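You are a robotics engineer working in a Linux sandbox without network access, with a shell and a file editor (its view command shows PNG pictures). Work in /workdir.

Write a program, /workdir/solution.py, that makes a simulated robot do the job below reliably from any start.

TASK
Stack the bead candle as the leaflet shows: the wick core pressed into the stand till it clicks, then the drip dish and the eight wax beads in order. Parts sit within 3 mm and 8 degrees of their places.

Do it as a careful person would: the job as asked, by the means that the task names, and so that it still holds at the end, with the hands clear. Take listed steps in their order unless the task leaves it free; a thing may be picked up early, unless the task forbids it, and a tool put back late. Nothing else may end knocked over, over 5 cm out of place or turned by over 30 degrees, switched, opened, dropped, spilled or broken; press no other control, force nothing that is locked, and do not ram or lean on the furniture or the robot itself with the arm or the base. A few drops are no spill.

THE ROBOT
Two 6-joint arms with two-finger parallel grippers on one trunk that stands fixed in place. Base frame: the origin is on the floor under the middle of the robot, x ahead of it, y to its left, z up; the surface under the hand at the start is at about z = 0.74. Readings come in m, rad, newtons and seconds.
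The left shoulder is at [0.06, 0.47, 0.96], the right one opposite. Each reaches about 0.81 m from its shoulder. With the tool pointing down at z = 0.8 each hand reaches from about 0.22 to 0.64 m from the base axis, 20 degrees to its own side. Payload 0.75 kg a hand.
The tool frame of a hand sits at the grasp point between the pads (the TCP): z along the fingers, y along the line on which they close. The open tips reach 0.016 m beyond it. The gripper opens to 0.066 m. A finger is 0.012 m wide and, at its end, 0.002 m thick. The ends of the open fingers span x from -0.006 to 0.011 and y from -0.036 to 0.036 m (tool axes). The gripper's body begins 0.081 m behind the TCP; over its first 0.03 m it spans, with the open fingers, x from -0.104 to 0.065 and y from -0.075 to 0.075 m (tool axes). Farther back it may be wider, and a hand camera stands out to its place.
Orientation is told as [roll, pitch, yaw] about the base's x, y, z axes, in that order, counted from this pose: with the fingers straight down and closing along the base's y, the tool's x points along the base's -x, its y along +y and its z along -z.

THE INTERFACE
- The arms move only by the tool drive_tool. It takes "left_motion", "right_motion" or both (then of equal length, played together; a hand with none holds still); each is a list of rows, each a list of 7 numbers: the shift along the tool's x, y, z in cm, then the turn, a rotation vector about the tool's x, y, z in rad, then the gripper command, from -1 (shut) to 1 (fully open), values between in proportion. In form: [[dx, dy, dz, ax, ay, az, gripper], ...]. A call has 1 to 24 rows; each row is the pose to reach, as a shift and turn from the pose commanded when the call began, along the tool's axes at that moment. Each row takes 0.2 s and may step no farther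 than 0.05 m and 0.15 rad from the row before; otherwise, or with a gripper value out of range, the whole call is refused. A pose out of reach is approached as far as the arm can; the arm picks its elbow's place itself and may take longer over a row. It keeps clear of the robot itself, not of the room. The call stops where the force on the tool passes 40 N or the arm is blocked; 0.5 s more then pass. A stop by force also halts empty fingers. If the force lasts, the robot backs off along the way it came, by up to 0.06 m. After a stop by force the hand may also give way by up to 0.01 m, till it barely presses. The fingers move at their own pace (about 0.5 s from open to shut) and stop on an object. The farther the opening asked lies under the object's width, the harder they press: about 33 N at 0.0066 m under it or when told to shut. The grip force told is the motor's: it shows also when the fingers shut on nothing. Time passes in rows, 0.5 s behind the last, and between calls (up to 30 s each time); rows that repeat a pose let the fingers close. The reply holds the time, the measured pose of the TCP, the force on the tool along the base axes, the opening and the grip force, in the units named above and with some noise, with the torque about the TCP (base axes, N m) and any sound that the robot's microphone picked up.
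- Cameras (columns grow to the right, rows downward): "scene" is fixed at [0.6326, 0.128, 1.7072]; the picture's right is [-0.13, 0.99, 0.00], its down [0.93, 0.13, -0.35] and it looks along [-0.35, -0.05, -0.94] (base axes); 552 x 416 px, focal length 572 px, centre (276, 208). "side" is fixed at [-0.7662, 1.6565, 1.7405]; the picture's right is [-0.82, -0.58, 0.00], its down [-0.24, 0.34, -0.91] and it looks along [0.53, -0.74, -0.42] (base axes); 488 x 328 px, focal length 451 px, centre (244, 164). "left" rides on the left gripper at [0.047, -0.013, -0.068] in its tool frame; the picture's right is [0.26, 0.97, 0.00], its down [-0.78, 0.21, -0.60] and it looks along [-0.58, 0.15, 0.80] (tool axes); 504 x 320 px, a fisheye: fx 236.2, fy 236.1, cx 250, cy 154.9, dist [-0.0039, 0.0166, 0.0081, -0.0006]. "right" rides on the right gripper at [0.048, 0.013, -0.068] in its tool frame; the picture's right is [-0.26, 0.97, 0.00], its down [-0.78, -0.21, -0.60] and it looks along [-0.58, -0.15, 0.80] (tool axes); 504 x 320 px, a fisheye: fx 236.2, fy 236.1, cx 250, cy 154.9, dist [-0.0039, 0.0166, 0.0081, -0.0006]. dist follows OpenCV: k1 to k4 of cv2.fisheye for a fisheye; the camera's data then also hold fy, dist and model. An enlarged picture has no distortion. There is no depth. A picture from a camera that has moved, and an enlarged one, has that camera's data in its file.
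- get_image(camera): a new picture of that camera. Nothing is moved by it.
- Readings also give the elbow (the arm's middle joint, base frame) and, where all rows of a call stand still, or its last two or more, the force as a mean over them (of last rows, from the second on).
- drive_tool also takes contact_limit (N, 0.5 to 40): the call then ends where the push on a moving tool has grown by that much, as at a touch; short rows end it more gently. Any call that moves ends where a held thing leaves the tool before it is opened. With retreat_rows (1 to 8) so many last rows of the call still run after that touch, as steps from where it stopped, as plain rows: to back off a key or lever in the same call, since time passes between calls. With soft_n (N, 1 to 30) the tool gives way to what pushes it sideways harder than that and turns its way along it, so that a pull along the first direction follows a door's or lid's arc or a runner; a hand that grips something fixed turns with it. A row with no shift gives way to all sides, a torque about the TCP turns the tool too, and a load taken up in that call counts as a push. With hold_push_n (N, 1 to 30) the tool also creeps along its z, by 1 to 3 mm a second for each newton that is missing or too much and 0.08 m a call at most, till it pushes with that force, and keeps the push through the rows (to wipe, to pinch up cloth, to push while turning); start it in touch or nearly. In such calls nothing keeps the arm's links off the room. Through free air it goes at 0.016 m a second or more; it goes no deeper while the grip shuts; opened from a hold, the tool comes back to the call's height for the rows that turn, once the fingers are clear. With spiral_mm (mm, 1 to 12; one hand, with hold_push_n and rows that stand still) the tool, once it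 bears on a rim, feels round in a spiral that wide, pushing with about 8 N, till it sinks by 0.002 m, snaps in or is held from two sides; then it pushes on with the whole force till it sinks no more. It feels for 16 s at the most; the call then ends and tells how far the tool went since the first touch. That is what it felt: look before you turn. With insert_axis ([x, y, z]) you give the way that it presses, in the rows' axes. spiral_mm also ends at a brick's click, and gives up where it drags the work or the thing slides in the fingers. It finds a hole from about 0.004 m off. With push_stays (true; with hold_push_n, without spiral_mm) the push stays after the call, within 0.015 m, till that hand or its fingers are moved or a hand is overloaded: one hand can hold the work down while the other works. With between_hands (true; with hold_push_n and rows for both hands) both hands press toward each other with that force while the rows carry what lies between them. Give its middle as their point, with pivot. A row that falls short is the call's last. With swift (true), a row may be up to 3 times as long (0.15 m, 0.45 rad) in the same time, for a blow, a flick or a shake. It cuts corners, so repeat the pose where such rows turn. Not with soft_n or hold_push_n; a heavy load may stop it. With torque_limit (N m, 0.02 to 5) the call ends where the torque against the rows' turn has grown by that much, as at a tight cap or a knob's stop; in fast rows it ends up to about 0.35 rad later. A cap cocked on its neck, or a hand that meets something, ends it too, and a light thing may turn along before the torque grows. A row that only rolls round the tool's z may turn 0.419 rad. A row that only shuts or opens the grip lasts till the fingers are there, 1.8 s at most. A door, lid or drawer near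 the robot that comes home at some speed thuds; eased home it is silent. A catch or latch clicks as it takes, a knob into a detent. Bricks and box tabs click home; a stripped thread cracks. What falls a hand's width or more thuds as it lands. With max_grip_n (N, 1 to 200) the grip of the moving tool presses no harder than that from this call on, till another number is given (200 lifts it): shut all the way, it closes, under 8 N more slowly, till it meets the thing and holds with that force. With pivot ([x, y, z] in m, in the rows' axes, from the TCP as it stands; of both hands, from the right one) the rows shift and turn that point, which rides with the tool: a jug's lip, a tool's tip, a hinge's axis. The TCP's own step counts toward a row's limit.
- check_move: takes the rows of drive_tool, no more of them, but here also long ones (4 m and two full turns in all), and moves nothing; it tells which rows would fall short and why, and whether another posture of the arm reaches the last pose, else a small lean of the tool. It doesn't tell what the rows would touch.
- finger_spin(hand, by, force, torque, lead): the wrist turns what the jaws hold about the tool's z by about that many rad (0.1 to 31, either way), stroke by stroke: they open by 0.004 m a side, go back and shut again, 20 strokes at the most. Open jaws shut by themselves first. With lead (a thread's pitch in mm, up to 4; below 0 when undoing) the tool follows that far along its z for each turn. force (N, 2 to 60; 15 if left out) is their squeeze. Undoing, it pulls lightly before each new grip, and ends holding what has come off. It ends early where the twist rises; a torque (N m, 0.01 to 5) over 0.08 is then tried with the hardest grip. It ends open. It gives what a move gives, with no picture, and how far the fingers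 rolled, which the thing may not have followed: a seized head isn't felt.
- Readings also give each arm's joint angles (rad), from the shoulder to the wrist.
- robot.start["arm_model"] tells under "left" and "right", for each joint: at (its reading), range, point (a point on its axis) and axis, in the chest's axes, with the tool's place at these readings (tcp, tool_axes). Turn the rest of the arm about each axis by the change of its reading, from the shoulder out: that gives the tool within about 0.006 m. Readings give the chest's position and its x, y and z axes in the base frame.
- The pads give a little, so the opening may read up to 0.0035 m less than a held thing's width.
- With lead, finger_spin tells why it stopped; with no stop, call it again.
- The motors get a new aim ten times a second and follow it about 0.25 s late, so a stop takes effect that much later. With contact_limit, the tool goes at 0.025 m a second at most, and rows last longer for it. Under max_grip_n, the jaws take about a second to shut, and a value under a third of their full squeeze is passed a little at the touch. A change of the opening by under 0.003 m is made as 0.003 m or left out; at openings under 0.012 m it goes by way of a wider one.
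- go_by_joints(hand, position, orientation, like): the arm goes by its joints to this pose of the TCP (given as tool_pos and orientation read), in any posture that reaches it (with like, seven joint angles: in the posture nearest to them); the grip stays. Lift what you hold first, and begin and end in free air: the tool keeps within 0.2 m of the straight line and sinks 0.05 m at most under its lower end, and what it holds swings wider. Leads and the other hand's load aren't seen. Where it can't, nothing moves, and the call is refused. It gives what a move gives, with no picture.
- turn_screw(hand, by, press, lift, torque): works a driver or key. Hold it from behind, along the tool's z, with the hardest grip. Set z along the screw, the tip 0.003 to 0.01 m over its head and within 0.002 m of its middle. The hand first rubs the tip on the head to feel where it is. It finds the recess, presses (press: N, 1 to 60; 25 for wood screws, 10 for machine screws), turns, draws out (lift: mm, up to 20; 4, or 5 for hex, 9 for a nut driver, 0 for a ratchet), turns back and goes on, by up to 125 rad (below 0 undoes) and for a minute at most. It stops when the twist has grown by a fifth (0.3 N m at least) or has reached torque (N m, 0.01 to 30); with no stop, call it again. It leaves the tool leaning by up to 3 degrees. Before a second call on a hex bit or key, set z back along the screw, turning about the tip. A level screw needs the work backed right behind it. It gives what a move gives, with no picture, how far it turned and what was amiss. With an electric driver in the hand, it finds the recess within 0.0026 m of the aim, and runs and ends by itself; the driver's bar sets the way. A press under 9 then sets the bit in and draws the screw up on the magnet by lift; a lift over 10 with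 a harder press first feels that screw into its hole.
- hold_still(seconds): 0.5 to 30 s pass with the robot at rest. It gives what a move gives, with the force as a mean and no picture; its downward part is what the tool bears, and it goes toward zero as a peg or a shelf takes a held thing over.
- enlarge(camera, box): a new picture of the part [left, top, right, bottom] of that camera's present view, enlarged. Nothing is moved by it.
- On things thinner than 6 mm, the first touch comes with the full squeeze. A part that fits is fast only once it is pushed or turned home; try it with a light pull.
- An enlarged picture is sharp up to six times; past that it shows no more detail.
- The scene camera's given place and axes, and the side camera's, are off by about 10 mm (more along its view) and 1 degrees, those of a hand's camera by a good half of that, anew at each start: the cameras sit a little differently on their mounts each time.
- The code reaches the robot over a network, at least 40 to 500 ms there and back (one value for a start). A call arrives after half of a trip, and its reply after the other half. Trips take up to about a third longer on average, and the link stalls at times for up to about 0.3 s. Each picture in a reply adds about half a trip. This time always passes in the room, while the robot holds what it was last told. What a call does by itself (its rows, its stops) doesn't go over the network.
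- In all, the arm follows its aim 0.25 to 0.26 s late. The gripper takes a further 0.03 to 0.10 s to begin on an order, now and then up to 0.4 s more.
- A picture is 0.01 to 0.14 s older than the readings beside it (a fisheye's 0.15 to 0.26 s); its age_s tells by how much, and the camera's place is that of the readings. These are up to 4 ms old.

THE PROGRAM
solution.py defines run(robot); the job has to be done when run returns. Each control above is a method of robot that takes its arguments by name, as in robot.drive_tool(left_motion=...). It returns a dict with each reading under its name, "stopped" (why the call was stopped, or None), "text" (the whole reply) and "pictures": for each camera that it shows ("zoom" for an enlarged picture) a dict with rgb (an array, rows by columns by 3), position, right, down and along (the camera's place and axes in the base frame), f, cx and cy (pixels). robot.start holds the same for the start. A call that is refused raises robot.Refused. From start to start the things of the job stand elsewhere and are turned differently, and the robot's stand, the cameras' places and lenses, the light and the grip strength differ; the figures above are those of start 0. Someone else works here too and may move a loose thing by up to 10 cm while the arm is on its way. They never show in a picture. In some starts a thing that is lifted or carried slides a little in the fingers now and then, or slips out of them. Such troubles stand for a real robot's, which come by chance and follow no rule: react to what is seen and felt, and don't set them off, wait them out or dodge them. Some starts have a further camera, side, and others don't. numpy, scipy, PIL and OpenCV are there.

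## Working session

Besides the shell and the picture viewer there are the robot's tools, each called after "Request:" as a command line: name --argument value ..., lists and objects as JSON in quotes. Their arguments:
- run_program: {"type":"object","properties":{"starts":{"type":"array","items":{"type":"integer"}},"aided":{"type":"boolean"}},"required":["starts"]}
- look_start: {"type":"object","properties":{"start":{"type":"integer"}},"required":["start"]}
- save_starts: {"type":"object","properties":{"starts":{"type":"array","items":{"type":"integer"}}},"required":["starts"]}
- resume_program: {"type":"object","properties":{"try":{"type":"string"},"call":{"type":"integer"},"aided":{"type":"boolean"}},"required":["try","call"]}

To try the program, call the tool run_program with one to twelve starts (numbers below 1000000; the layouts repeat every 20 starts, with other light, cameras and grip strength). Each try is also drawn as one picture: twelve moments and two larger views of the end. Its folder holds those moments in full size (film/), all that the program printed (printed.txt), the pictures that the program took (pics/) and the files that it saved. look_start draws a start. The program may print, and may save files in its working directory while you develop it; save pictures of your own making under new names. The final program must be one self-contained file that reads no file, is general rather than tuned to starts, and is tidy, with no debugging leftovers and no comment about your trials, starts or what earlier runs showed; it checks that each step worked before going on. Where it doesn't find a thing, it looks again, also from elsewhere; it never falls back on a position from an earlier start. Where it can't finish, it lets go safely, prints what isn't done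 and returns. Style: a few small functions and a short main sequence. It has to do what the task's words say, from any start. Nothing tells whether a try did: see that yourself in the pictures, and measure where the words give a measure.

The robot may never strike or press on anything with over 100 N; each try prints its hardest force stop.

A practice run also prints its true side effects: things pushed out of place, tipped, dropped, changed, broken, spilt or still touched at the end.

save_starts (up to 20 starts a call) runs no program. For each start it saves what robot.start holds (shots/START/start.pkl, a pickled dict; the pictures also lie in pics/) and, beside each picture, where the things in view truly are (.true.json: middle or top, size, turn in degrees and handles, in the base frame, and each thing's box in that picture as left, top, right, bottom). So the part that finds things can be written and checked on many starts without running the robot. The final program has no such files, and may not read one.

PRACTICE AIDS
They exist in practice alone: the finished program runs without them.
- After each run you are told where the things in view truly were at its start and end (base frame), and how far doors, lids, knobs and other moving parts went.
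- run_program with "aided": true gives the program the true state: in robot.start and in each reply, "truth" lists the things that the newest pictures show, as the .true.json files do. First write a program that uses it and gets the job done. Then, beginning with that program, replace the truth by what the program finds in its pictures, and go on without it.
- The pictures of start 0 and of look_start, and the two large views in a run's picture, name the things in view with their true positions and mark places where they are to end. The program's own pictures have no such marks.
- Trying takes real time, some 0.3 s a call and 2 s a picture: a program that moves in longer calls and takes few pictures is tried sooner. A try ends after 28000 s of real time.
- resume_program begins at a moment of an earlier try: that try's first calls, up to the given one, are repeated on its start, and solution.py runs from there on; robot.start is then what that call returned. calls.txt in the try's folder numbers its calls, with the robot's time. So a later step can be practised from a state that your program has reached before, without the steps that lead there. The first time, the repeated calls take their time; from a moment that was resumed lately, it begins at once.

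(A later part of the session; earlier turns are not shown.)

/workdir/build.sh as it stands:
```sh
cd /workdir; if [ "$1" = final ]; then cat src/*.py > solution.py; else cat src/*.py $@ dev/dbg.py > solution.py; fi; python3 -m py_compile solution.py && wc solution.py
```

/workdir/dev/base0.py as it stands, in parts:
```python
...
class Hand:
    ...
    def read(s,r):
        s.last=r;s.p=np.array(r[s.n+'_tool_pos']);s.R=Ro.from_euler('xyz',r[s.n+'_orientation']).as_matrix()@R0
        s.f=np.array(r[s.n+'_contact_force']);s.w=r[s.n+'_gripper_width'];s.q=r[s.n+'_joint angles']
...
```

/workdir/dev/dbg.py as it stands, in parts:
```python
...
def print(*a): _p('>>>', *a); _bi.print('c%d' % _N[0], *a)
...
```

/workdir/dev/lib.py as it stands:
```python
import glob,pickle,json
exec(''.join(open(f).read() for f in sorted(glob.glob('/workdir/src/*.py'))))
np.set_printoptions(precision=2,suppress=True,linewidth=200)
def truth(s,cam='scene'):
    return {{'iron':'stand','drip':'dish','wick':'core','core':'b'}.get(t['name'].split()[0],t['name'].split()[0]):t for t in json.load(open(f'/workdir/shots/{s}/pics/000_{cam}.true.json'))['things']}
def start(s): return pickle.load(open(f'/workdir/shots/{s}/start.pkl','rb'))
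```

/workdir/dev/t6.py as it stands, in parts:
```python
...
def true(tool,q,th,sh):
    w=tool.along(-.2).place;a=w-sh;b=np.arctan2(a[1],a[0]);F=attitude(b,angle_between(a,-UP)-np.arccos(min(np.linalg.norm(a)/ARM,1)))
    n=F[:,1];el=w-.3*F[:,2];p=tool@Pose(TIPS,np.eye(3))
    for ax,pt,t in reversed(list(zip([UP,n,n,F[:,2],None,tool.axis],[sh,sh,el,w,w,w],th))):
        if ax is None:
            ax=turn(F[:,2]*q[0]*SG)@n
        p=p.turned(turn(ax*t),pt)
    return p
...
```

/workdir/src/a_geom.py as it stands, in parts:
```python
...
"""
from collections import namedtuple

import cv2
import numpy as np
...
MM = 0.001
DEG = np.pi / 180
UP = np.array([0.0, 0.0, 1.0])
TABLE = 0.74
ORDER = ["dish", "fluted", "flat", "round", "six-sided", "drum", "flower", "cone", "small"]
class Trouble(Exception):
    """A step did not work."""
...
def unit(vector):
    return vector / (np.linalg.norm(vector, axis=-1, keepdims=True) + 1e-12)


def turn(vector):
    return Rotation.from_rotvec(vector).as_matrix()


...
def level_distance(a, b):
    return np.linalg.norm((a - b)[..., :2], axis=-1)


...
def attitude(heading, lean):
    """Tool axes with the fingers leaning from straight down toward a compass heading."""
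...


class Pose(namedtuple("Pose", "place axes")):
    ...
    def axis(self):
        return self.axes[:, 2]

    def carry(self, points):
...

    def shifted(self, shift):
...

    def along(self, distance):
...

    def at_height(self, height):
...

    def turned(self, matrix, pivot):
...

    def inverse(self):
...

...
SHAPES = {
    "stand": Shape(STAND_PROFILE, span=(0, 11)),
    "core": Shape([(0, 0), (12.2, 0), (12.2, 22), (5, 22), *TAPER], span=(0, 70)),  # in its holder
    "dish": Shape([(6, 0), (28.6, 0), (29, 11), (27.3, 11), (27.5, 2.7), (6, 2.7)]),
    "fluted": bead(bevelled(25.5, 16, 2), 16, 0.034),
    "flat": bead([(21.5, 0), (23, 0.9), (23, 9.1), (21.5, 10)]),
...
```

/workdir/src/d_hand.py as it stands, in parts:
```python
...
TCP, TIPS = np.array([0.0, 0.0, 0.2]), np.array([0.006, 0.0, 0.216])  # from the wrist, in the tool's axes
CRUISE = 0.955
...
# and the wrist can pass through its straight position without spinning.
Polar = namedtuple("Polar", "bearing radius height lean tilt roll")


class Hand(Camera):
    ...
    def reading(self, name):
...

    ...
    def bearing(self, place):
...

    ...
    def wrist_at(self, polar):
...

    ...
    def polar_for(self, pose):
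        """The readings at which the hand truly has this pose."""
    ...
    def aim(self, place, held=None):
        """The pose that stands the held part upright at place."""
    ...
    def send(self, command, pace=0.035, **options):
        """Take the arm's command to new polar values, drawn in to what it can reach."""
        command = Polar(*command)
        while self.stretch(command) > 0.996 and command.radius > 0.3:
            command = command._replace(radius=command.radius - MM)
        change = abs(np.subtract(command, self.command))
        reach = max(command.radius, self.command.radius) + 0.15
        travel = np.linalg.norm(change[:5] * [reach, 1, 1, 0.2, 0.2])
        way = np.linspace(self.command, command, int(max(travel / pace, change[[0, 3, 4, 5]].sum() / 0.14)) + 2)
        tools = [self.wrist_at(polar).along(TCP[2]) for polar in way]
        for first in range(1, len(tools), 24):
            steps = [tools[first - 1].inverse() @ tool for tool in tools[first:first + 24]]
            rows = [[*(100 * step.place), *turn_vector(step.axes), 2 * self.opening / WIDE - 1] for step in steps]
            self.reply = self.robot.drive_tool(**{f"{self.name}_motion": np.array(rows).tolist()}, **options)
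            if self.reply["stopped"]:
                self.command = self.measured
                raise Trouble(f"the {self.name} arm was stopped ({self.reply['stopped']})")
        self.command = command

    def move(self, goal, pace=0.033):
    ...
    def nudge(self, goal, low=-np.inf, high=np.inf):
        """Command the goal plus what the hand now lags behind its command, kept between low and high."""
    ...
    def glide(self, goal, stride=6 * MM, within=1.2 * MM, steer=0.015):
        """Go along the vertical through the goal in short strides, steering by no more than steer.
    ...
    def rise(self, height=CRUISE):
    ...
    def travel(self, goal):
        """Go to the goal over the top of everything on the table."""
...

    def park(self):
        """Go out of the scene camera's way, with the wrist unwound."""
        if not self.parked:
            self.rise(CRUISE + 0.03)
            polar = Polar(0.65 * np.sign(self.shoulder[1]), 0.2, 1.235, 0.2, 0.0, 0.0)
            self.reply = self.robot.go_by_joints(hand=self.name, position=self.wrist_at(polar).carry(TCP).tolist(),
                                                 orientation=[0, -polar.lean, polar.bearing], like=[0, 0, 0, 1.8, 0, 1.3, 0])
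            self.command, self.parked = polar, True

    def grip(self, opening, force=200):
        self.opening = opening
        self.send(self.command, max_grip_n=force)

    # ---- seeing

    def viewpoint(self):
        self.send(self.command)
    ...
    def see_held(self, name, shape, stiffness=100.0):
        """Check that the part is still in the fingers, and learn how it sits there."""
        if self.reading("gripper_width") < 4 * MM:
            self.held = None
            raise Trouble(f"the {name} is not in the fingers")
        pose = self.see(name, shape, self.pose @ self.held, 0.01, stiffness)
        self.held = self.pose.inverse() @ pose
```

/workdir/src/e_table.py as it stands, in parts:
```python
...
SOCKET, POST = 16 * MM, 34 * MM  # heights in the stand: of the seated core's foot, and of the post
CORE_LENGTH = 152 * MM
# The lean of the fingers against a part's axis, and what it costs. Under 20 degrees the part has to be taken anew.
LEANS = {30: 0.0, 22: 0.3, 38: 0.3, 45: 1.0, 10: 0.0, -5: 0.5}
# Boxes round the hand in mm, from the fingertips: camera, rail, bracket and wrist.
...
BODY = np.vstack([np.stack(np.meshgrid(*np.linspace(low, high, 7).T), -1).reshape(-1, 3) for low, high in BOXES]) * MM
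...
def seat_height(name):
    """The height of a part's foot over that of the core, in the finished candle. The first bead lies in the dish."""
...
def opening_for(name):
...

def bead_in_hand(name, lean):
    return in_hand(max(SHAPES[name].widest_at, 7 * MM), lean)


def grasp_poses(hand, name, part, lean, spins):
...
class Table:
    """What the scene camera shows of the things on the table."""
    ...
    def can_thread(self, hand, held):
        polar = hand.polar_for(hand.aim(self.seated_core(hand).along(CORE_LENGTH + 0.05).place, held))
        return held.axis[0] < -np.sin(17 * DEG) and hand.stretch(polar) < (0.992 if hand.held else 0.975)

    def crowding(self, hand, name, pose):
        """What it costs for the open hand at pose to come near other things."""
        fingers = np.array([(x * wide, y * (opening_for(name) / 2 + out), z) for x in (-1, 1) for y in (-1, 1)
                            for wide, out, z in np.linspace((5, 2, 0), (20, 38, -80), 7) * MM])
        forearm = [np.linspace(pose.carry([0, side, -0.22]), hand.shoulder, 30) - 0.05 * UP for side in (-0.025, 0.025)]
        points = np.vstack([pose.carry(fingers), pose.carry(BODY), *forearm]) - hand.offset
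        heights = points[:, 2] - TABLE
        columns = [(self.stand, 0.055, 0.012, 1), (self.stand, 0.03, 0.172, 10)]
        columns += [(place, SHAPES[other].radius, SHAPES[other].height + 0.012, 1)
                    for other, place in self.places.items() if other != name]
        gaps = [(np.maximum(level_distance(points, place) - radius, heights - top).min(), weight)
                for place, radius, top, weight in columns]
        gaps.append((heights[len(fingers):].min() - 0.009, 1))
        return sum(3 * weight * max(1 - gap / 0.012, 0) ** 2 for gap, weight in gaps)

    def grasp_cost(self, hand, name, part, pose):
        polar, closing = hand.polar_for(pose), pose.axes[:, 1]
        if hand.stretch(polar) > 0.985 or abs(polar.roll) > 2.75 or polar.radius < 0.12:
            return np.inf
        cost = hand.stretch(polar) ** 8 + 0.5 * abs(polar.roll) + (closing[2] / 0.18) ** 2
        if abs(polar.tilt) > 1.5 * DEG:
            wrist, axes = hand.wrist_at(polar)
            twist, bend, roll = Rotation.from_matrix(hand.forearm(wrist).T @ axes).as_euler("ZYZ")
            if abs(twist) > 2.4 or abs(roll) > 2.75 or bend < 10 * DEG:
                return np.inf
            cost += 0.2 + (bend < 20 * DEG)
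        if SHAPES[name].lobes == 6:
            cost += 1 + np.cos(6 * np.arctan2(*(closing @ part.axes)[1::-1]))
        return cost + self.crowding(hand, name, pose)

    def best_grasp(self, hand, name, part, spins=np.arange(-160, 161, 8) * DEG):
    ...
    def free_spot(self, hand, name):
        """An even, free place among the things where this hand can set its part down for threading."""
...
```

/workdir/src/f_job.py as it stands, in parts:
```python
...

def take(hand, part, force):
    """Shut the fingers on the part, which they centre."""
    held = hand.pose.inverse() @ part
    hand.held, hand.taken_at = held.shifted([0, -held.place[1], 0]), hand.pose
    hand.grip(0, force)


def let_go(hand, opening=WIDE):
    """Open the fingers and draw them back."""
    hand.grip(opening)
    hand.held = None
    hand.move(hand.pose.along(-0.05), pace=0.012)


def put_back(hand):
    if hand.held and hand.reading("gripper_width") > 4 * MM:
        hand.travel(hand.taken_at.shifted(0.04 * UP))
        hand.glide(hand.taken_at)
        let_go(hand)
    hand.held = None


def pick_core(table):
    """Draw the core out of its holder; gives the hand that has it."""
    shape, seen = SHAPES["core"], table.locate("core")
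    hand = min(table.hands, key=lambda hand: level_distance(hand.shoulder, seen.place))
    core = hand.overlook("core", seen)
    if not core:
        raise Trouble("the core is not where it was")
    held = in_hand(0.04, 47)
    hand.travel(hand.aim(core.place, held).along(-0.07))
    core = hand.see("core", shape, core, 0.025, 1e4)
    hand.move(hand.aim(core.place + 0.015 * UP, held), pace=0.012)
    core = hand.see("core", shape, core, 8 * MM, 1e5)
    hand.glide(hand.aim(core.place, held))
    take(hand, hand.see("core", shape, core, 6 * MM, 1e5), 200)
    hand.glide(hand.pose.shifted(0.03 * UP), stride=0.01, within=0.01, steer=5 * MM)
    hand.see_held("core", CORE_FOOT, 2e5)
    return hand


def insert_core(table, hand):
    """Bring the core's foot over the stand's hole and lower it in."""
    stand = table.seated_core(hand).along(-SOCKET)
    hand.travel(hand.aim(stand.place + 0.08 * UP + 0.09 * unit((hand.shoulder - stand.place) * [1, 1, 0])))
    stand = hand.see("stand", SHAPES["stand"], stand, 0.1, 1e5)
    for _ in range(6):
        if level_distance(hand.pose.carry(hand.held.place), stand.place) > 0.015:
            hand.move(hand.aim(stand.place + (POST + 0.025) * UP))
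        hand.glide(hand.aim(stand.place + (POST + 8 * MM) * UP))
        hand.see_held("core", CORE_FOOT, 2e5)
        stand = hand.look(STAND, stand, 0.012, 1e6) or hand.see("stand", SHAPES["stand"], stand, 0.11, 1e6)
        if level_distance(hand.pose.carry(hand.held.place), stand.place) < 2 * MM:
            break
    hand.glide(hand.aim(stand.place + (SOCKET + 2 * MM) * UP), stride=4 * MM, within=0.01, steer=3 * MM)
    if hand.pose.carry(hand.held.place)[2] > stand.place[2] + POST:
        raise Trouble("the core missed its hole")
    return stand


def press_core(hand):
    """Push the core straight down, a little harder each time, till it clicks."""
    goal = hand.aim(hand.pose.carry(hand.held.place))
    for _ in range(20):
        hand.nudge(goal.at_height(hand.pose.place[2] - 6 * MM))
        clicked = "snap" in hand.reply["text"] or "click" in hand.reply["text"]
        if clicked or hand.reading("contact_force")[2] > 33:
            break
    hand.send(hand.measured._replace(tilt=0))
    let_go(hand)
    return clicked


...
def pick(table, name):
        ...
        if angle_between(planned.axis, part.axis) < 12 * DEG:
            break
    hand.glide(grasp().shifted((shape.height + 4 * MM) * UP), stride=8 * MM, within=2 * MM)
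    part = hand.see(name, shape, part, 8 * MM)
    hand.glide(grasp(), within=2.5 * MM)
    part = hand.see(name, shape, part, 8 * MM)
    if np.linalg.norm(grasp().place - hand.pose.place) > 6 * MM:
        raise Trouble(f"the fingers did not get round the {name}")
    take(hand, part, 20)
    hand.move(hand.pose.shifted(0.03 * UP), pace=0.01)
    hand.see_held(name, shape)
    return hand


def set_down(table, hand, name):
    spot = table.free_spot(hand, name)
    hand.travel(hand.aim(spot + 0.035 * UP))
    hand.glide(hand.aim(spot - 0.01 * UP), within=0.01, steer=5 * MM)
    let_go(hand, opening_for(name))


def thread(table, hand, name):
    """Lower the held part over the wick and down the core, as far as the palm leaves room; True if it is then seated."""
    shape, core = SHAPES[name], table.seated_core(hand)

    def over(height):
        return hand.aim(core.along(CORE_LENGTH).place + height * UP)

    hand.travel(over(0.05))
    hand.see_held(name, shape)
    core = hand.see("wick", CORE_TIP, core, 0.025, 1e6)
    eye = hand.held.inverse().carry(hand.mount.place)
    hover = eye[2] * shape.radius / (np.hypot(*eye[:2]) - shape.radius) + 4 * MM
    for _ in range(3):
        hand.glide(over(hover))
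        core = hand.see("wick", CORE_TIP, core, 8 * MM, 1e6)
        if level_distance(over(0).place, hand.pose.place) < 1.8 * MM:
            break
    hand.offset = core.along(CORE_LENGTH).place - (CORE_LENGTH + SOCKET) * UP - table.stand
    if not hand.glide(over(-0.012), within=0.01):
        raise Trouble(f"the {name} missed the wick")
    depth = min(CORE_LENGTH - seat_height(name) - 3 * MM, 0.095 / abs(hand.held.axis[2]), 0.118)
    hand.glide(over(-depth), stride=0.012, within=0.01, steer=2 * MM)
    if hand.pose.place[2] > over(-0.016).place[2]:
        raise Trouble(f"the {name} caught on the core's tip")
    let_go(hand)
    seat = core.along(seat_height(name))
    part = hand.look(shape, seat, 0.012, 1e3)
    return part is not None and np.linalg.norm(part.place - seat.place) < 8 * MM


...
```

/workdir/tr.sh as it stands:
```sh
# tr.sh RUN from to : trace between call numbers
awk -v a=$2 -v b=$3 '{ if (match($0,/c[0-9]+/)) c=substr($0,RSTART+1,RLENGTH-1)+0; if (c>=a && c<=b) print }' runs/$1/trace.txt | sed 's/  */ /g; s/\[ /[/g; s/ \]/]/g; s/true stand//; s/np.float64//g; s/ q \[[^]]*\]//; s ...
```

```bash
cd /workdir && cat > dev/t8.py <<'EOF'
import sys,re;sys.path[:0]=['dev','.']
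from lib import *
class R: start=start(11)
T=Table(R);L,H=T.hands
print(np.array(R.start['arm_model']['right']['range']))
cases=[]
for l in open('runs/010_start11/probe.txt'):
    e=eval(l)
    m=re.search(r"\(row (\d+): the arm would meet the robot's body; short by ([\d.]+)",e[-1])
    if m:
        y,lean,roll,z=e[:4];x=0.36-0.01*(int(m[1])-1)+float(m[2])
        pl=np.array([x,y,z]);cases.append((e[:4],x,Pose(pl,attitude(H.bearing(pl),lean*DEG)@turn(roll*DEG*UP))))
fingers = np.array([(x * wide, y * (0.033 + out), z) for x in (-1, 1) for y in (-1, 1) for wide, out, z in np.linspace((5, 2, 0), (20, 38, -80), 7) * MM])
def gaps(p):
    o=[]
    for _,_,pose in cases:
        q=pose.carry(np.vstack([BODY,fingers]));o.append(np.maximum(q[:,0]-p[0],q[:,2]-p[1]).min())
    return np.array(o)
best=min(((np.std(gaps((x,z)))+abs(np.mean(gaps((x,z)))),x,z) for x in np.arange(.13,.2,.005) for z in np.arange(.8,.92,.005)));print(best)
for c,g in zip(cases,gaps(best[1:])):print(c[0],round(c[1],3),round(g*1000))
for s in range(20):
    t=truth(s);t.update({k:v for k,v in truth(s,'side').items() if k not in t});print(s,min((t[n]['centre'][0],n) for n in ORDER if n in t),t['stand']['centre'][:2],max((t[n]['centre'][0],n) for n in ORDER if n in t),end=' | ')
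EOF
python3 dev/t8.py
```

```text
[[-3.05  3.05]
 [-1.82  1.22]
 [ 0.    0.  ]
 [ 0.03  3.11]
 [-3.05  3.05]
 [-1.83  2.2 ]
 [-3.05  3.05]]
(np.float64(0.007961704360628393), np.float64(0.15500000000000003), np.float64(0.8700000000000001))
(-0.47, 0, 0, 0.75) 0.226 9
(-0.47, 0, 0, 0.8) 0.211 5
(-0.47, 0, 90, 0.75) 0.247 14
(-0.47, 0, 90, 0.8) 0.239 13
(-0.47, 15, 0, 0.8) 0.245 6
(-0.47, 15, 90, 0.8) 0.266 9
(-0.25, 0, 0, 0.75) 0.236 3
(-0.25, 0, 0, 0.8) 0.221 3
(-0.25, 0, 90, 0.75) 0.229 4
(-0.25, 0, 90, 0.8) 0.211 5
(-0.25, 15, 0, 0.75) 0.246 -7
(-0.25, 15, 0, 0.8) 0.226 -4
(-0.25, 15, 90, 0.75) 0.247 1
(-0.25, 15, 90, 0.8) 0.224 -6
(-0.25, 30, 0, 0.8) 0.236 -10
(0.0, 0, 0, 0.75) 0.239 1
(0.0, 0, 0, 0.8) 0.222 0
(0.0, 0, 90, 0.75) 0.215 -9
(0.0, 0, 90, 0.8) 0.196 5
(0.0, 15, 0, 0.75) 0.246 -3
(0.0, 15, 0, 0.8) 0.226 -2
(0.0, 15, 90, 0.75) 0.22 -12
(0.0, 15, 90, 0.8) 0.205 -6
(0.0, 30, 0, 0.75) 0.266 5
(0.0, 30, 0, 0.8) 0.233 -8
(0.0, 30, 90, 0.75) 0.226 -13
(0.0, 30, 90, 0.8) 0.224 -12
0 (0.299, 'six-sided') [0.401, 0.089] (0.46, 'cone') | 1 (0.351, 'cone') [0.495, 0.105] (0.522, 'round') | 2 (0.361, 'dish') [0.461, 0.034] (0.495, 'fluted') | 3 (0.349, 'drum') [0.488, 0.084] (0.511, 'flat') | 4 (0.297, 'round') [0.348, 0.124] (0.463, 'drum') | 5 (0.32, 'round') [0.416, 0.174] (0.453, 'small') | 6 (0.396, 'drum') [0.479, 0.052] (0.558, 'flat') | 7 (0.351, 'flower') [0.482, 0.093] (0.47, 'fluted') | 8 (0.298, 'six-sided') [0.373, 0.016] (0.481, 'cone') | 9 (0.356, 'dish') [0.484, 0.078] (0.543, 'flat') | 10 (0.299, 'six-sided') [0.346, 0.033] (0.494, 'small') | 11 (0.273, 'cone') [0.336, 0.102] (0.41, 'small') | 12 (0.307, 'flower') [0.339, 0.006] (0.435, 'drum') | 13 (0.338, 'round') [0.464, 0.066] (0.511, 'flat') | 14 (0.303, 'flower') [0.391, 0.139] (0.444, 'small') |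 15 (0.351, 'dish') [0.488, 0.094] (0.542, 'flat') | 16 (0.35, 'drum') [0.433, 0.089] (0.515, 'fluted') | 17 (0.294, 'six-sided') [0.422, 0.115] (0.446, 'cone') | 18 (0.351, 'round') [0.445, 0.085] (0.505, 'fluted') | 19 (0.36, 'six-sided') [0.429, 0.028] (0.514, 'drum') | 
```

```bash
cd /workdir && python3 - <<'EOF'
import re
p='src/e_table.py';s=open(p).read()
old=s[s.index("    def crowding"):s.index("    def grasp_cost")]
new='''    def crowding(self, hand, name, pose):
        """What it costs for the open hand at pose to come near other things, the boards or the robot's deck."""
        fingers = [(x * wide, y * (opening_for(name) / 2 + out), z) for x in (-1, 1) for y in (-1, 1)
                   for wide, out, z in np.linspace((5, 2, 0), (20, 38, -80), 7) * MM]
        points = pose.carry(np.vstack([BODY, fingers]))
        heights = points[:, 2] - hand.offset[2] - TABLE
        columns = [(self.stand, 0.055, 0.012, 1), (self.stand, 0.03, SOCKET + seat_height(name), 5), (self.stand, 0.012, 0.172, 10)]
        columns += [(place, SHAPES[other].radius, SHAPES[other].height + 0.012, 1)
                    for other, place in self.places.items() if other != name]
        gaps = [(np.maximum(level_distance(points, place + hand.offset) - radius, heights - top), weight)
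                for place, radius, top, weight in columns]
        gaps += [(heights[:len(BODY)] - 0.009, 1), ((points[:, ::2] - DECK).max(1), 3)]
        return sum(3 * weight * max(1 - gap.min() / 0.012, 0) ** 2 for gap, weight in gaps)

'''
s=s.replace(old,new)
s=s.replace("CORE_LENGTH = 152 * MM\n","CORE_LENGTH = 152 * MM\nDECK = (0.168, 0.875)  # front and top of the plate that the arms stand on\n")
open(p,'w').write(s)
EOF
cat > dev/t5.py <<'EOF'
import sys,time;sys.path[:0]=['dev','.']
from lib import *
def alltruth(s):
    t={}
    for c in ('left','right','side','scene'):
        try:
            for x in json.load(open(f'/workdir/shots/{s}/pics/000_{c}.true.json'))['things']:
                n=x['name'];t[n if 'board' in n or 'leaflet' in n else {'iron':'stand','drip':'dish','wick':'core'}.get(n.split()[0],n.split()[0])]=x
        except FileNotFoundError: pass
    return t
def truepose(t,n):
    c=np.array(t[n]['centre']);best=(9,0)
    for b in ('bead board','core board'):
        R=turn(t[b]['yaw']*DEG*UP);l=(c-t[b]['centre'])@R;d=abs(l[:2])-np.array(t[b]['size'][:2])/2;k=d.argmax()
        if abs(d[k])<best[0]:best=(abs(d[k]),R[:,k]*np.sign(l[k]))
    ax=turn(np.cross(UP,best[1])*t[n]['tilt']*DEG)@turn(t[n]['yaw']*DEG*UP)
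    return Pose(c,ax).along(-SHAPES[n].height/2)
if __name__=='__main__':
  for s in map(int,sys.argv[1:]) if sys.argv[1:] else range(20):
    class R: start=start(s)
    T=Table(R);t=alltruth(s);T.stand=np.r_[t['stand']['centre'][:2],TABLE]
    for i,n in enumerate(ORDER):
        if n not in t: print(s,n,'missing');continue
        T.places={m:np.r_[t[m]['centre'][:2],TABLE] for m in ORDER[i:] if m in t}
        p=truepose(t,n);t0=time.time();g=[(T.best_grasp(h,n,p),h.name,h) for h in T.hands];b,hn,h=min(g,key=lambda e:e[0])
        if b.cost>1.5:
            pose=grasp_poses(h,n,p,b.lean,[b.spin])[0];pol=h.polar_for(pose)
            print(s,n,hn[0],'tilt',t[n]['tilt'],'dir %.0f cost %.1f crowd %.1f lean %d spin %.0f'%(np.arctan2(*p.axis[1::-1])/DEG,b.cost,T.crowding(h,n,pose),b.lean,b.spin/DEG),'att',np.round(np.array(pol[3:])/DEG),'thr',T.can_thread(h,bead_in_hand(n,b.lean)))
EOF
time python3 dev/t5.py
```

```text
1 round r tilt 27 dir -87 cost 4.0 crowd 0.0 lean 10 spin 64 att [  7. -36. -76.] thr False
2 small r tilt 38 dir -82 cost 80.6 crowd 67.7 lean 45 spin -72 att [38. 26. 84.] thr True
3 round r tilt 29 dir -92 cost 2.4 crowd 0.0 lean 45 spin -128 att [-11.  12. 134.] thr True
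4 round r tilt 32 dir -180 cost 1.7 crowd 0.0 lean 38 spin 128 att [  -2.   -6. -131.] thr True
5 six-sided l tilt 19 dir 85 cost 1.7 crowd 0.0 lean 30 spin 96 att [  -9.  -11. -101.] thr True
8 round r tilt 40 dir -178 cost 1.8 crowd 0.2 lean 38 spin 136 att [   3.   -1. -136.] thr True
9 drum r tilt 0 dir 0 cost 2.2 crowd 1.2 lean 45 spin 0 att [45.  0. -0.] thr True
10 cone r tilt 20 dir 90 cost 1.6 crowd 0.0 lean 45 spin 32 att [ 21. -15. -35.] thr True
14 dish r tilt 15 dir 90 cost 2.3 crowd 0.1 lean 45 spin 40 att [ 21. -22. -42.] thr True
14 round r tilt 0 dir 0 cost 2.0 crowd 0.3 lean 45 spin 48 att [ 19. -42. -63.] thr True
14 six-sided l tilt 18 dir 89 cost 1.7 crowd 0.0 lean 22 spin 56 att [ 11.  -0. -56.] thr True
14 flower l tilt 24 dir 179 cost 5.1 crowd 0.0 lean -5 spin 8 att [ 16. -10. -15.] thr False
14 cone r tilt 19 dir 90 cost 1.8 crowd 0.0 lean 45 spin 24 att [ 24. -10. -26.] thr True
16 drum r tilt 38 dir -180 cost 1.5 crowd 0.0 lean 38 spin 128 att [   1.   -1. -128.] thr True
17 six-sided l tilt 23 dir -176 cost 5.7 crowd 0.0 lean 22 spin -96 att [ 14.  21. 115.] thr True
18 round r tilt 41 dir -180 cost 1.7 crowd 0.0 lean 38 spin 128 att [   5.   -1. -129.] thr True
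18 drum r tilt 40 dir 90 cost 13.4 crowd 11.6 lean 45 spin 32 att [  6.  -0. -33.] thr True
18 small l tilt 43 dir -90 cost 182.5 crowd 176.0 lean 45 spin -16 att [ 14. -21.  18.] thr True
real	0m52.006s
user	0m51.284s
sys	0m0.152s
```

```bash
cd /workdir && python3 - <<'EOF'
p='src/e_table.py';s=open(p).read()
s=s.replace("""# The lean of the fingers against a part's axis, and what it costs. Under 20 degrees the part has to be taken anew.
LEANS = {30: 0.0, 22: 0.3, 38: 0.3, 45: 1.0, 10: 0.0, -5: 0.5}""","""# The lean of the fingers against a part's axis, and what it costs. Only the first four allow threading.
LEANS = {30: 0.0, 22: 0.3, 38: 0.3, 45: 1.0, 10: 0.0, -5: 0.5, 58: 0.5, 70: 1.0}""")
s=s.replace("return held.axis[0] < -np.sin(17 * DEG) and hand","return 17 < lean_of(held) < 52 and hand")
s=s.replace("def bead_in_hand","""def lean_of(held):
    return np.arctan2(*-held.axis[::2]) / DEG


def bead_in_hand""")
open(p,'w').write(s)
EOF
time python3 dev/t5.py 1 2 14 17 18
```

```text
1 round r tilt 27 dir -87 cost 4.0 crowd 0.0 lean 10 spin 64 att [  7. -36. -76.] thr False
2 small l tilt 38 dir -82 cost 4.6 crowd 0.0 lean 70 spin -40 att [22. 24. 44.] thr False
14 dish r tilt 15 dir 90 cost 2.3 crowd 0.1 lean 45 spin 40 att [ 21. -22. -42.] thr True
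14 round r tilt 0 dir 0 cost 2.0 crowd 0.3 lean 45 spin 48 att [ 19. -42. -63.] thr True
14 six-sided l tilt 18 dir 89 cost 1.7 crowd 0.0 lean 22 spin 56 att [ 11.  -0. -56.] thr True
14 flower l tilt 24 dir 179 cost 5.1 crowd 0.0 lean -5 spin 8 att [ 16. -10. -15.] thr False
14 cone r tilt 19 dir 90 cost 1.8 crowd 0.0 lean 45 spin 24 att [ 24. -10. -26.] thr True
17 six-sided l tilt 23 dir -176 cost 5.7 crowd 0.0 lean 22 spin -96 att [ 14.  21. 115.] thr True
18 round r tilt 41 dir -180 cost 1.7 crowd 0.0 lean 38 spin 128 att [   5.   -1. -129.] thr True
18 drum r tilt 40 dir 90 cost 4.6 crowd 0.0 lean 58 spin 24 att [ 20.  -1. -28.] thr False
18 small l tilt 43 dir -90 cost 4.8 crowd 0.0 lean 70 spin -48 att [18. 21. 55.] thr False
real	0m15.576s
user	0m15.326s
sys	0m0.124s
```

```bash
cd /workdir && for r in 009_start0 009_start18 009_start11; do a=$(grep "== insert_core" runs/$r/trace.txt | grep -o "c[0-9][0-9]*" | tr -d c); b=$(grep -m1 "== let_go" runs/$r/trace.txt | grep -o "c[0-9][0-9]*" | tr -d c); sh tr.sh $r $((b-17)) $((b+2)); echo; done
```

```text
 c67 r [408. 86.4 822.7] lag [-0.8 -0.5 -4. -2.3] F [0.5 -0.3 0.8] w 8.4  [401. 89.]/0 core rel [0. 2. 866.]/1
 c68 r [407.1 84.9 816.3] lag [-0.1 0.1 -4.2 -2.5] F [0.2 -0.5 0.7] w 8.4  [401. 89.]/0 core rel [0. 1. 859.]/1
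 glide True off [-0.3 0.8 0.7]
 #17 c70 fit CORE_FOOT 0.57 at [405.1 80.7 779.3] d [0.6 0.1 -0.6] ax [-0.5 0.6] | err [3.5 -8.4 -3.7] tilt 1
 held: tips ahead 4.2 up 36.7 lean 46.3 side 0.5
 #18 c72 fit STAND 0.64 at [403.9 79.8 738.9] d [-0.7 -0.2 1.6] ax [0.1 -0.]
 c73 r [405.8 82.6 811.3] lag [-0.1 -0.7 -4.9 -3.1] F [0. 1.6 1.4] w 8.4  [401. 89.]/0 core rel [-1. -1. 854.]/1
 c74 r [405.3 82.5 807.2] lag [0.4 -1.4 -4.5 -3.8] F [-0.5 -1.3 2.2] w 8.4  [401. 89.]/0 core rel [-2. -2. 850.]/1
 c75 r [406.7 84.1 805.3] lag [0.2 -1.1 -2.9 -3.] F [-1.5 -1.8 4.7] w 8.4  [401. 89.]/0 core rel [-1. 0. 848.]/0
 c76 r [407.2 84.7 803.5] lag [0.2 -1. -2.1 -1.] F [0.4 -0.1 3.7] w 8.4  [401. 89.]/0 core rel [0. 0. 846.]/0
 c77 r [406.8 84.4 799.5] lag [-0. -0.7 -3. 0.2] F [1.6 2.5 2.8] w 8.4  [401. 89.]/0 core rel [-1. -1. 842.]/1
 c78 r [406.8 83.9 796.8] lag [-1.3 -0.5 -2.2 1.] F [2.5 3.8 3.5] w 8.4  [401. 89.]/0 core rel [-1. -2. 839.]/2
 c79 r [406.3 83.2 793.6] lag [-1.2 -0.4 -2. 0.7] F [2. 2.3 3.1] w 8.4  [401. 89.]/0 core rel [-2. -3. 836.]/3
 glide True off [0.2 -0.3 -0.1]
== press_core right c79 t70
 c80 r [406. 83.4 791.7] lag [-0.9 -0.4 2. 0.8] F [-2. -2. 9.2] w 8.4  [401. 89.]/0 core rel [-2. -3. 835.]/4
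 c81 r [406.6 84.2 790.] lag [-0.4 -0. 5.6 1.8] F [-4.6 -6.4 13.3] w 8.4  [401. 89.]/0 core rel [-1. -2. 833.]/2
 c82 r [407.8 85.7 789.7] lag [-0.3 0.3 8.7 5.6] F [-5. -7.9 16.6] w 8.4  [401. 89.]/0 core rel [0. 1. 833.]/0
 !c83 drive_tool ['heard: snap']
 c83 r [408.1 85.6 788.9] lag [-0.7 1.1 11.7 8.7] F [-4.3 -6.1 16.4] w 8.4  [401. 89.]/0 core rel [1. 1. 832.]/1
 c84 r [408.1 85.6 789.] lag [-0.3 0.3 0.4 -0.4] F [-4.1 -5.4 10.3] w 8.4  [401. 89.]/0 core rel [1. 1. 832.]/1
== let_go right c84 t75
 c85 r [408.4 85.6 789.6] lag [0.1 0. 0.6 0.2] F [-0.2 -0.3 0.3] w 66.0  [401. 89.]/0 core rel [0. 0. 832.]/0
 c86 r [387.7 52.1 816.] lag [-0.4 0.9 -18.4 -7.8] F [2.8 3.2 -1.6] w 66.0 
== survey c86 t76

 #16 c69 fit CORE_FOOT 0.56 at [446.7 79.4 774.6] d [-0.1 0. -0.6] ax [-0. 0.3] | err [1.7 -4.1 -4.4] tilt 1
 held: tips ahead 4.9 up 35.6 lean 46.1 side 0.1
 #17 c71 fit STAND 0.62 at [446.4 80.7 736.9] d [-1. 0.1 1.4] ax [-0.1 -0.1]
 c72 r [449.6 84.5 808.4] lag [-1.2 -0.5 -5.4 -3.7] F [-1. -0.4 0.3] w 8.5  [445. 85.]/0 core rel [0. -1. 854.]/1
 c73 r [449.4 84.4 804.9] lag [-1.4 -0.7 -5. -3.5] F [-0.7 0.8 0.9] w 8.5  [445. 85.]/0 core rel [0. -1. 850.]/1
 c74 r [449.3 84.8 802.8] lag [-1.6 -1.2 -3.8 -2.5] F [0.7 0.1 1.] w 8.5  [445. 85.]/0 core rel [0. 0. 848.]/1
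 c75 r [449.8 85.1 800.3] lag [-1.7 -2. -3.7 -0.3] F [-0.4 0.3 1.3] w 8.5  [445. 85.]/0 core rel [0. 0. 845.]/0
 c76 r [450.1 85.2 798.8] lag [-2.8 -1.8 -2. 0.7] F [1.1 0.9 2.5] w 8.5  [445. 85.]/0 core rel [0. 0. 844.]/0
 c77 r [449.5 84.5 794.4] lag [-3.3 -1.4 -2.1 0.2] F [1.9 2.8 2.7] w 8.5  [445. 85.]/0 core rel [-1. -1. 839.]/1
 c78 r [449.6 84.3 790.8] lag [-3.7 -0.9 -1.3 -0.5] F [1.8 1. 2.6] w 8.5  [445. 85.]/0 core rel [-1. -1. 836.]/1
 glide True off [0.4 -0.3 0.3]
== press_core right c78 t69
 c79 r [449.6 84.5 787.8] lag [-3.8 -0.7 1.6 -0.5] F [-1.4 -3.1 6.7] w 8.5  [445. 85.]/0 core rel [-1. -1. 833.]/1
 c80 r [450.5 85.8 787.8] lag [-3.7 0.1 6.7 1.] F [-5.3 -9.4 14.6] w 8.5  [445. 85.]/0 core rel [0. 1. 833.]/0
 c81 r [451.7 87. 787.3] lag [-3.9 0.6 9.1 5.2] F [-4.4 -9.4 15.7] w 8.5  [445. 85.]/0 core rel [3. 4. 833.]/4
 c82 r [451.7 87. 787.3] lag [-4.1 1.2 12.2 9.3] F [-3.5 -6. 16.3] w 8.5  [445. 85.]/0 core rel [3. 4. 833.]/4
 c83 r [451.7 86.8 787.3] lag [-3.8 2.2 15.9 12.5] F [-1.4 -1.6 16.8] w 8.5  [445. 85.]/0 core rel [3. 4. 833.]/4
 !c84 drive_tool ['heard: snap']
 c84 r [451. 86.2 786.2] lag [-3. 3.9 20.1 13.6] F [-0.5 0.1 19.2] w 8.5  [445. 85.]/0 core rel [1. 1. 832.]/1
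 c85 r [450.8 86.4 786.1] lag [-0.3 0. -0.1 0.] F [-1.5 -1.4 8.2] w 8.5  [445. 85.]/0 core rel [1. 1. 832.]/1
== let_go right c85 t75
 c86 r [450.7 86.7 786.3] lag [-0.5 -0.1 -0.2 0.4] F [0.2 0.8 0.3] w 65.5  [445. 85.]/0 core rel [0. 0. 832.]/0
 c87 r [428.5 54.5 813.] lag [-0.3 1.2 -19.1 -8.4] F [2.8 4. -1.9] w 65.5 
== survey c87 t77

 #19 c76 fit STAND 0.63 at [318.7 111.5 734.5] d [0.1 -0.2 -0.4] ax [0.1 -0.1]
 c77 r [320.6 116.3 803.5] lag [-1.5 -2.3 -6.2 -4.8] F [-1.8 -3.2 0.1] w 8.3  [336. 102.]/0 core rel [1. 1. 852.]/1
 c78 r [320.1 115.7 798.9] lag [-0.6 -1.6 -5.7 -6.4] F [-1.8 -2.5 0.6] w 8.3  [336. 102.]/0 core rel [0. 1. 848.]/1
 c79 r [320.8 117.8 799.5] lag [0.2 -1.1 -2.3 -4.7] F [-3.7 -6.6 5.7] w 8.3  [336. 102.]/0 core rel [1. 2. 848.]/1
 c80 r [320.9 118.1 799.5] lag [1.1 -0.8 0.1 -2.3] F [-3.2 -6.1 8.5] w 8.3  [336. 102.]/0 core rel [1. 3. 848.]/1
 c81 r [320.5 116.5 797.5] lag [-0.4 -2. -8.4 -4.5] F [-1.1 -1.8 1.] w 8.3  [336. 102.]/0 core rel [1. 2. 846.]/2
 glide False off [-0.3 0.5 11.7]
== press_core right c81 t72
 c82 r [320.8 116.5 793.3] lag [-0.2 -1.7 -6.4 -4.7] F [-1.7 -2.3 1.8] w 8.3  [336. 102.]/0 core rel [1. 2. 842.]/2
 c83 r [320.9 116.4 788.1] lag [-0.3 -1.7 -5.6 -4.6] F [-0.6 -1.1 1.1] w 8.3  [336. 102.]/0 core rel [1. 2. 837.]/2
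 c84 r [321.1 116.6 784.4] lag [-0.4 -1.8 -3.7 -4.] F [-1.7 -4.6 4.7] w 8.3  [336. 102.]/0 core rel [1. 2. 833.]/2
 c85 r [321.7 117.6 784.2] lag [-0.7 -1.6 0.8 -2.1] F [-6.6 -12.2 11.9] w 8.3  [336. 102.]/0 core rel [2. 3. 833.]/3
 c86 r [321.3 118.3 784.3] lag [-0. -1.6 5.1 0.6] F [-7.3 -15.1 16.2] w 8.6  [337. 102.]/1 core rel [1. 5. 833.]/4
 c87 r [322.2 118.8 784.5] lag [-0.5 -1.2 9. 3.9] F [-8. -15.6 19.5] w 8.6  [337. 102.]/1 core rel [2. 6. 834.]/5
 c88 r [321.9 119.9 784.8] lag [-0.1 1.2 14. 5.7] F [-6.3 -15.4 21.3] w 8.6  [337. 102.]/2 core rel [2. 7. 834.]/5
 c89 r [322.5 120.4 784.7] lag [-0.1 2.9 17.3 9.5] F [-6.8 -13.1 23.8] w 8.6  [337. 103.]/2 core rel [2. 6. 834.]/6
 c90 r [321.9 119.2 782.9] lag [0. 3.5 19.1 13.] F [-5.6 -10.8 23.9] w 8.6  [337. 102.]/0 core rel [1. 4. 833.]/4
 !c91 drive_tool ['heard: snap']
 c91 r [321.4 118.8 782.1] lag [0.5 3.9 22.4 15.7] F [-2.6 -5.6 23.1] w 8.6  [337. 102.]/0 core rel [0. 3. 832.]/2
 c92 r [321.8 118.6 781.9] lag [-0.1 -0.1 -0.2 0.2] F [-2.9 -4.7 10.] w 8.6  [337. 102.]/0 core rel [0. 3. 832.]/2
== let_go right c92 t81
 c93 r [320. 116.5 776.] lag [0. 0.1 -3.5 -3.8] F [-0.3 -0.4 0.4] w 65.9  [337. 102.]/0 core rel [0. 0. 832.]/0
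 c94 r [302.7 81.5 803.4] lag [0.2 0.4 -18.4 -8.3] F [0.4 2.7 -2.3] w 65.9 
== survey c94 t82
```

```bash
cd /workdir && cat > dev/ed.py <<'EOF'
def sub(p,a,b):
    p='/workdir/'+p;s=open(p).read();assert s.count(a)==1,(p,s.count(a),a);open(p,'w').write(s.replace(a,b))
def block(p,a,b,new):
    p='/workdir/'+p;s=open(p).read();i=s.index(a);j=s.index(b,i+1) if b else len(s);open(p,'w').write(s[:i]+new+s[j:])
EOF
python3 - <<'EOF'
exec(open('dev/ed.py').read())
H='src/d_hand.py';J='src/f_job.py';T='src/e_table.py'
sub(H,'''            self.reply = self.robot.drive_tool(**{f"{self.name}_motion": np.array(rows).tolist()}, **options)
            if self.reply["stopped"]:
                self.command = self.measured
                raise Trouble(f"the {self.name} arm was stopped ({self.reply['stopped']})")
        self.command = command
''','''            self.accept(self.robot.drive_tool(**{f"{self.name}_motion": np.array(rows).tolist()}, **options))
        self.command = command

    def accept(self, reply):
        self.reply = reply
        if reply["stopped"] or "out of reach" in reply["text"]:
            self.command, self.parked = self.measured, False
            raise Trouble(reply["stopped"] or f"the {self.name} arm fell short")
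''')
block(H,"    def park","    def grip",'''    def park(self):
        """Go out of the scene camera's way. The last stretch is by the joints, which unwinds the wrist."""
        for _ in range(0 if self.parked else 3):
            with suppress(Trouble):
                self.rise(CRUISE + 0.03)
                self.send(PARK, pace=0.045)
            with suppress(Trouble, self.robot.Refused):
                self.accept(self.robot.go_by_joints(hand=self.name, position=self.wrist_at(PARK).carry(TCP).tolist(),
                                                    orientation=[0, -PARK.lean, 0], like=[0, -0.4, 0, 2, 0, 1.3, 0]))
                self.command, self.parked = PARK, True
                return

''')
sub(H,'''Polar = namedtuple("Polar", "bearing radius height lean tilt roll")
''','''Polar = namedtuple("Polar", "bearing radius height lean tilt roll")
PARK = Polar(0.0, 0.16, 1.235, 0.2, 0.0, 0.0)
''')
sub('src/a_geom.py',"from collections import namedtuple\n","from collections import namedtuple\nfrom contextlib import suppress\n")
sub(H,'''        self.send(self.command, max_grip_n=force)
''','''        self.send(self.command, max_grip_n=force)

    def is_holding(self):
        return self.held and self.reading("gripper_width") > self.opening + 4 * MM
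''')
sub(H,'''        if self.reading("gripper_width") < 4 * MM:
            self.held = None
''','''        if not self.is_holding():
''')
block(J,"def take","def let_go",'''def take(hand, part, opening, force):
    """Close the fingers on the part, which they centre."""
    held = hand.pose.inverse() @ part
    hand.held, hand.taken_at = held.shifted([0, -held.place[1], 0]), hand.pose
    hand.grip(opening, force)


''')
block(J,"def put_back","def pick_core",'''def put_back(hand):
    """Free the hand. What it still holds goes back to where it was taken."""
    with suppress(Trouble):
        hand.accept(hand.robot.hold_still(seconds=1.5))
        if hand.is_holding():
            hand.travel(hand.taken_at.shifted(0.04 * UP))
            hand.glide(hand.taken_at)
    with suppress(Trouble):
        let_go(hand)


''')
sub(J,"6 * MM, 1e5), 200)","6 * MM, 1e5), 0, 200)")
sub(J,"take(hand, part, 20)","take(hand, part, 1.2 * shape.radius, 20)")
sub(J,'''                put_back(hand)''','''                if hand.held:
                    put_back(hand)''')
sub(J,'''    for _ in range(20):
        hand.nudge(goal.at_height(hand.pose.place[2] - 6 * MM))
        clicked = "snap" in hand.reply["text"] or "click" in hand.reply["text"]
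        if clicked or hand.reading("contact_force")[2] > 33:
''','''    back, push = unit((hand.shoulder - goal.place) * [1, 1, 0]), 0
    for _ in range(20):
        hand.nudge(goal.at_height(hand.pose.place[2] - 6 * MM).shifted(0.1 * MM * push * back))
        clicked, push = "snap" in hand.reply["text"] or "click" in hand.reply["text"], hand.reading("contact_force")[2]
        if clicked or push > 33:
''')
block(J,"def set_down","def thread",'''def set_down(table, hand, name):
    """Lay the held part on a free spot, as level as the hand's body allows, so that it can be taken anew."""
    lean = lean_of(hand.held)
    hand.held = hand.held.turned(turn([0, (np.clip(lean, -15, 50) - lean) * DEG, 0]), hand.held.place)
    spot = table.free_spot(hand, name)
    hand.travel(hand.aim(spot + 0.04 * UP))
    hand.glide(hand.aim(spot - 0.01 * UP), within=0.01, steer=5 * MM)
    let_go(hand, opening_for(name))


''')
sub(J,"for _ in range(6):\n        try:","for _ in range(8):\n        try:")
EOF
python3 -c "
exec(open('dev/lib.py').read())
h=bead_in_hand('small',70);l=lean_of(h);print(l,lean_of(h.turned(turn([0,(50-l)*DEG,0]),h.place)))
print(start(0)['right_joint angles'])
"; sh build.sh
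```

```text
70.0 50.0
[0.881, 0.14, 0.0, 1.386, 0.0, 1.634, 0.876]
 1082  6216 51515 solution.py
```

```bash
cd /workdir && python3 - <<'EOF'
exec(open('dev/ed.py').read())
sub('src/f_job.py','''    hand.grip(opening)
    hand.held = None
''','''    hand.held = None
    hand.grip(opening)
''')
EOF
sh build.sh
```

```text
 1082  6216 51515 solution.py
```

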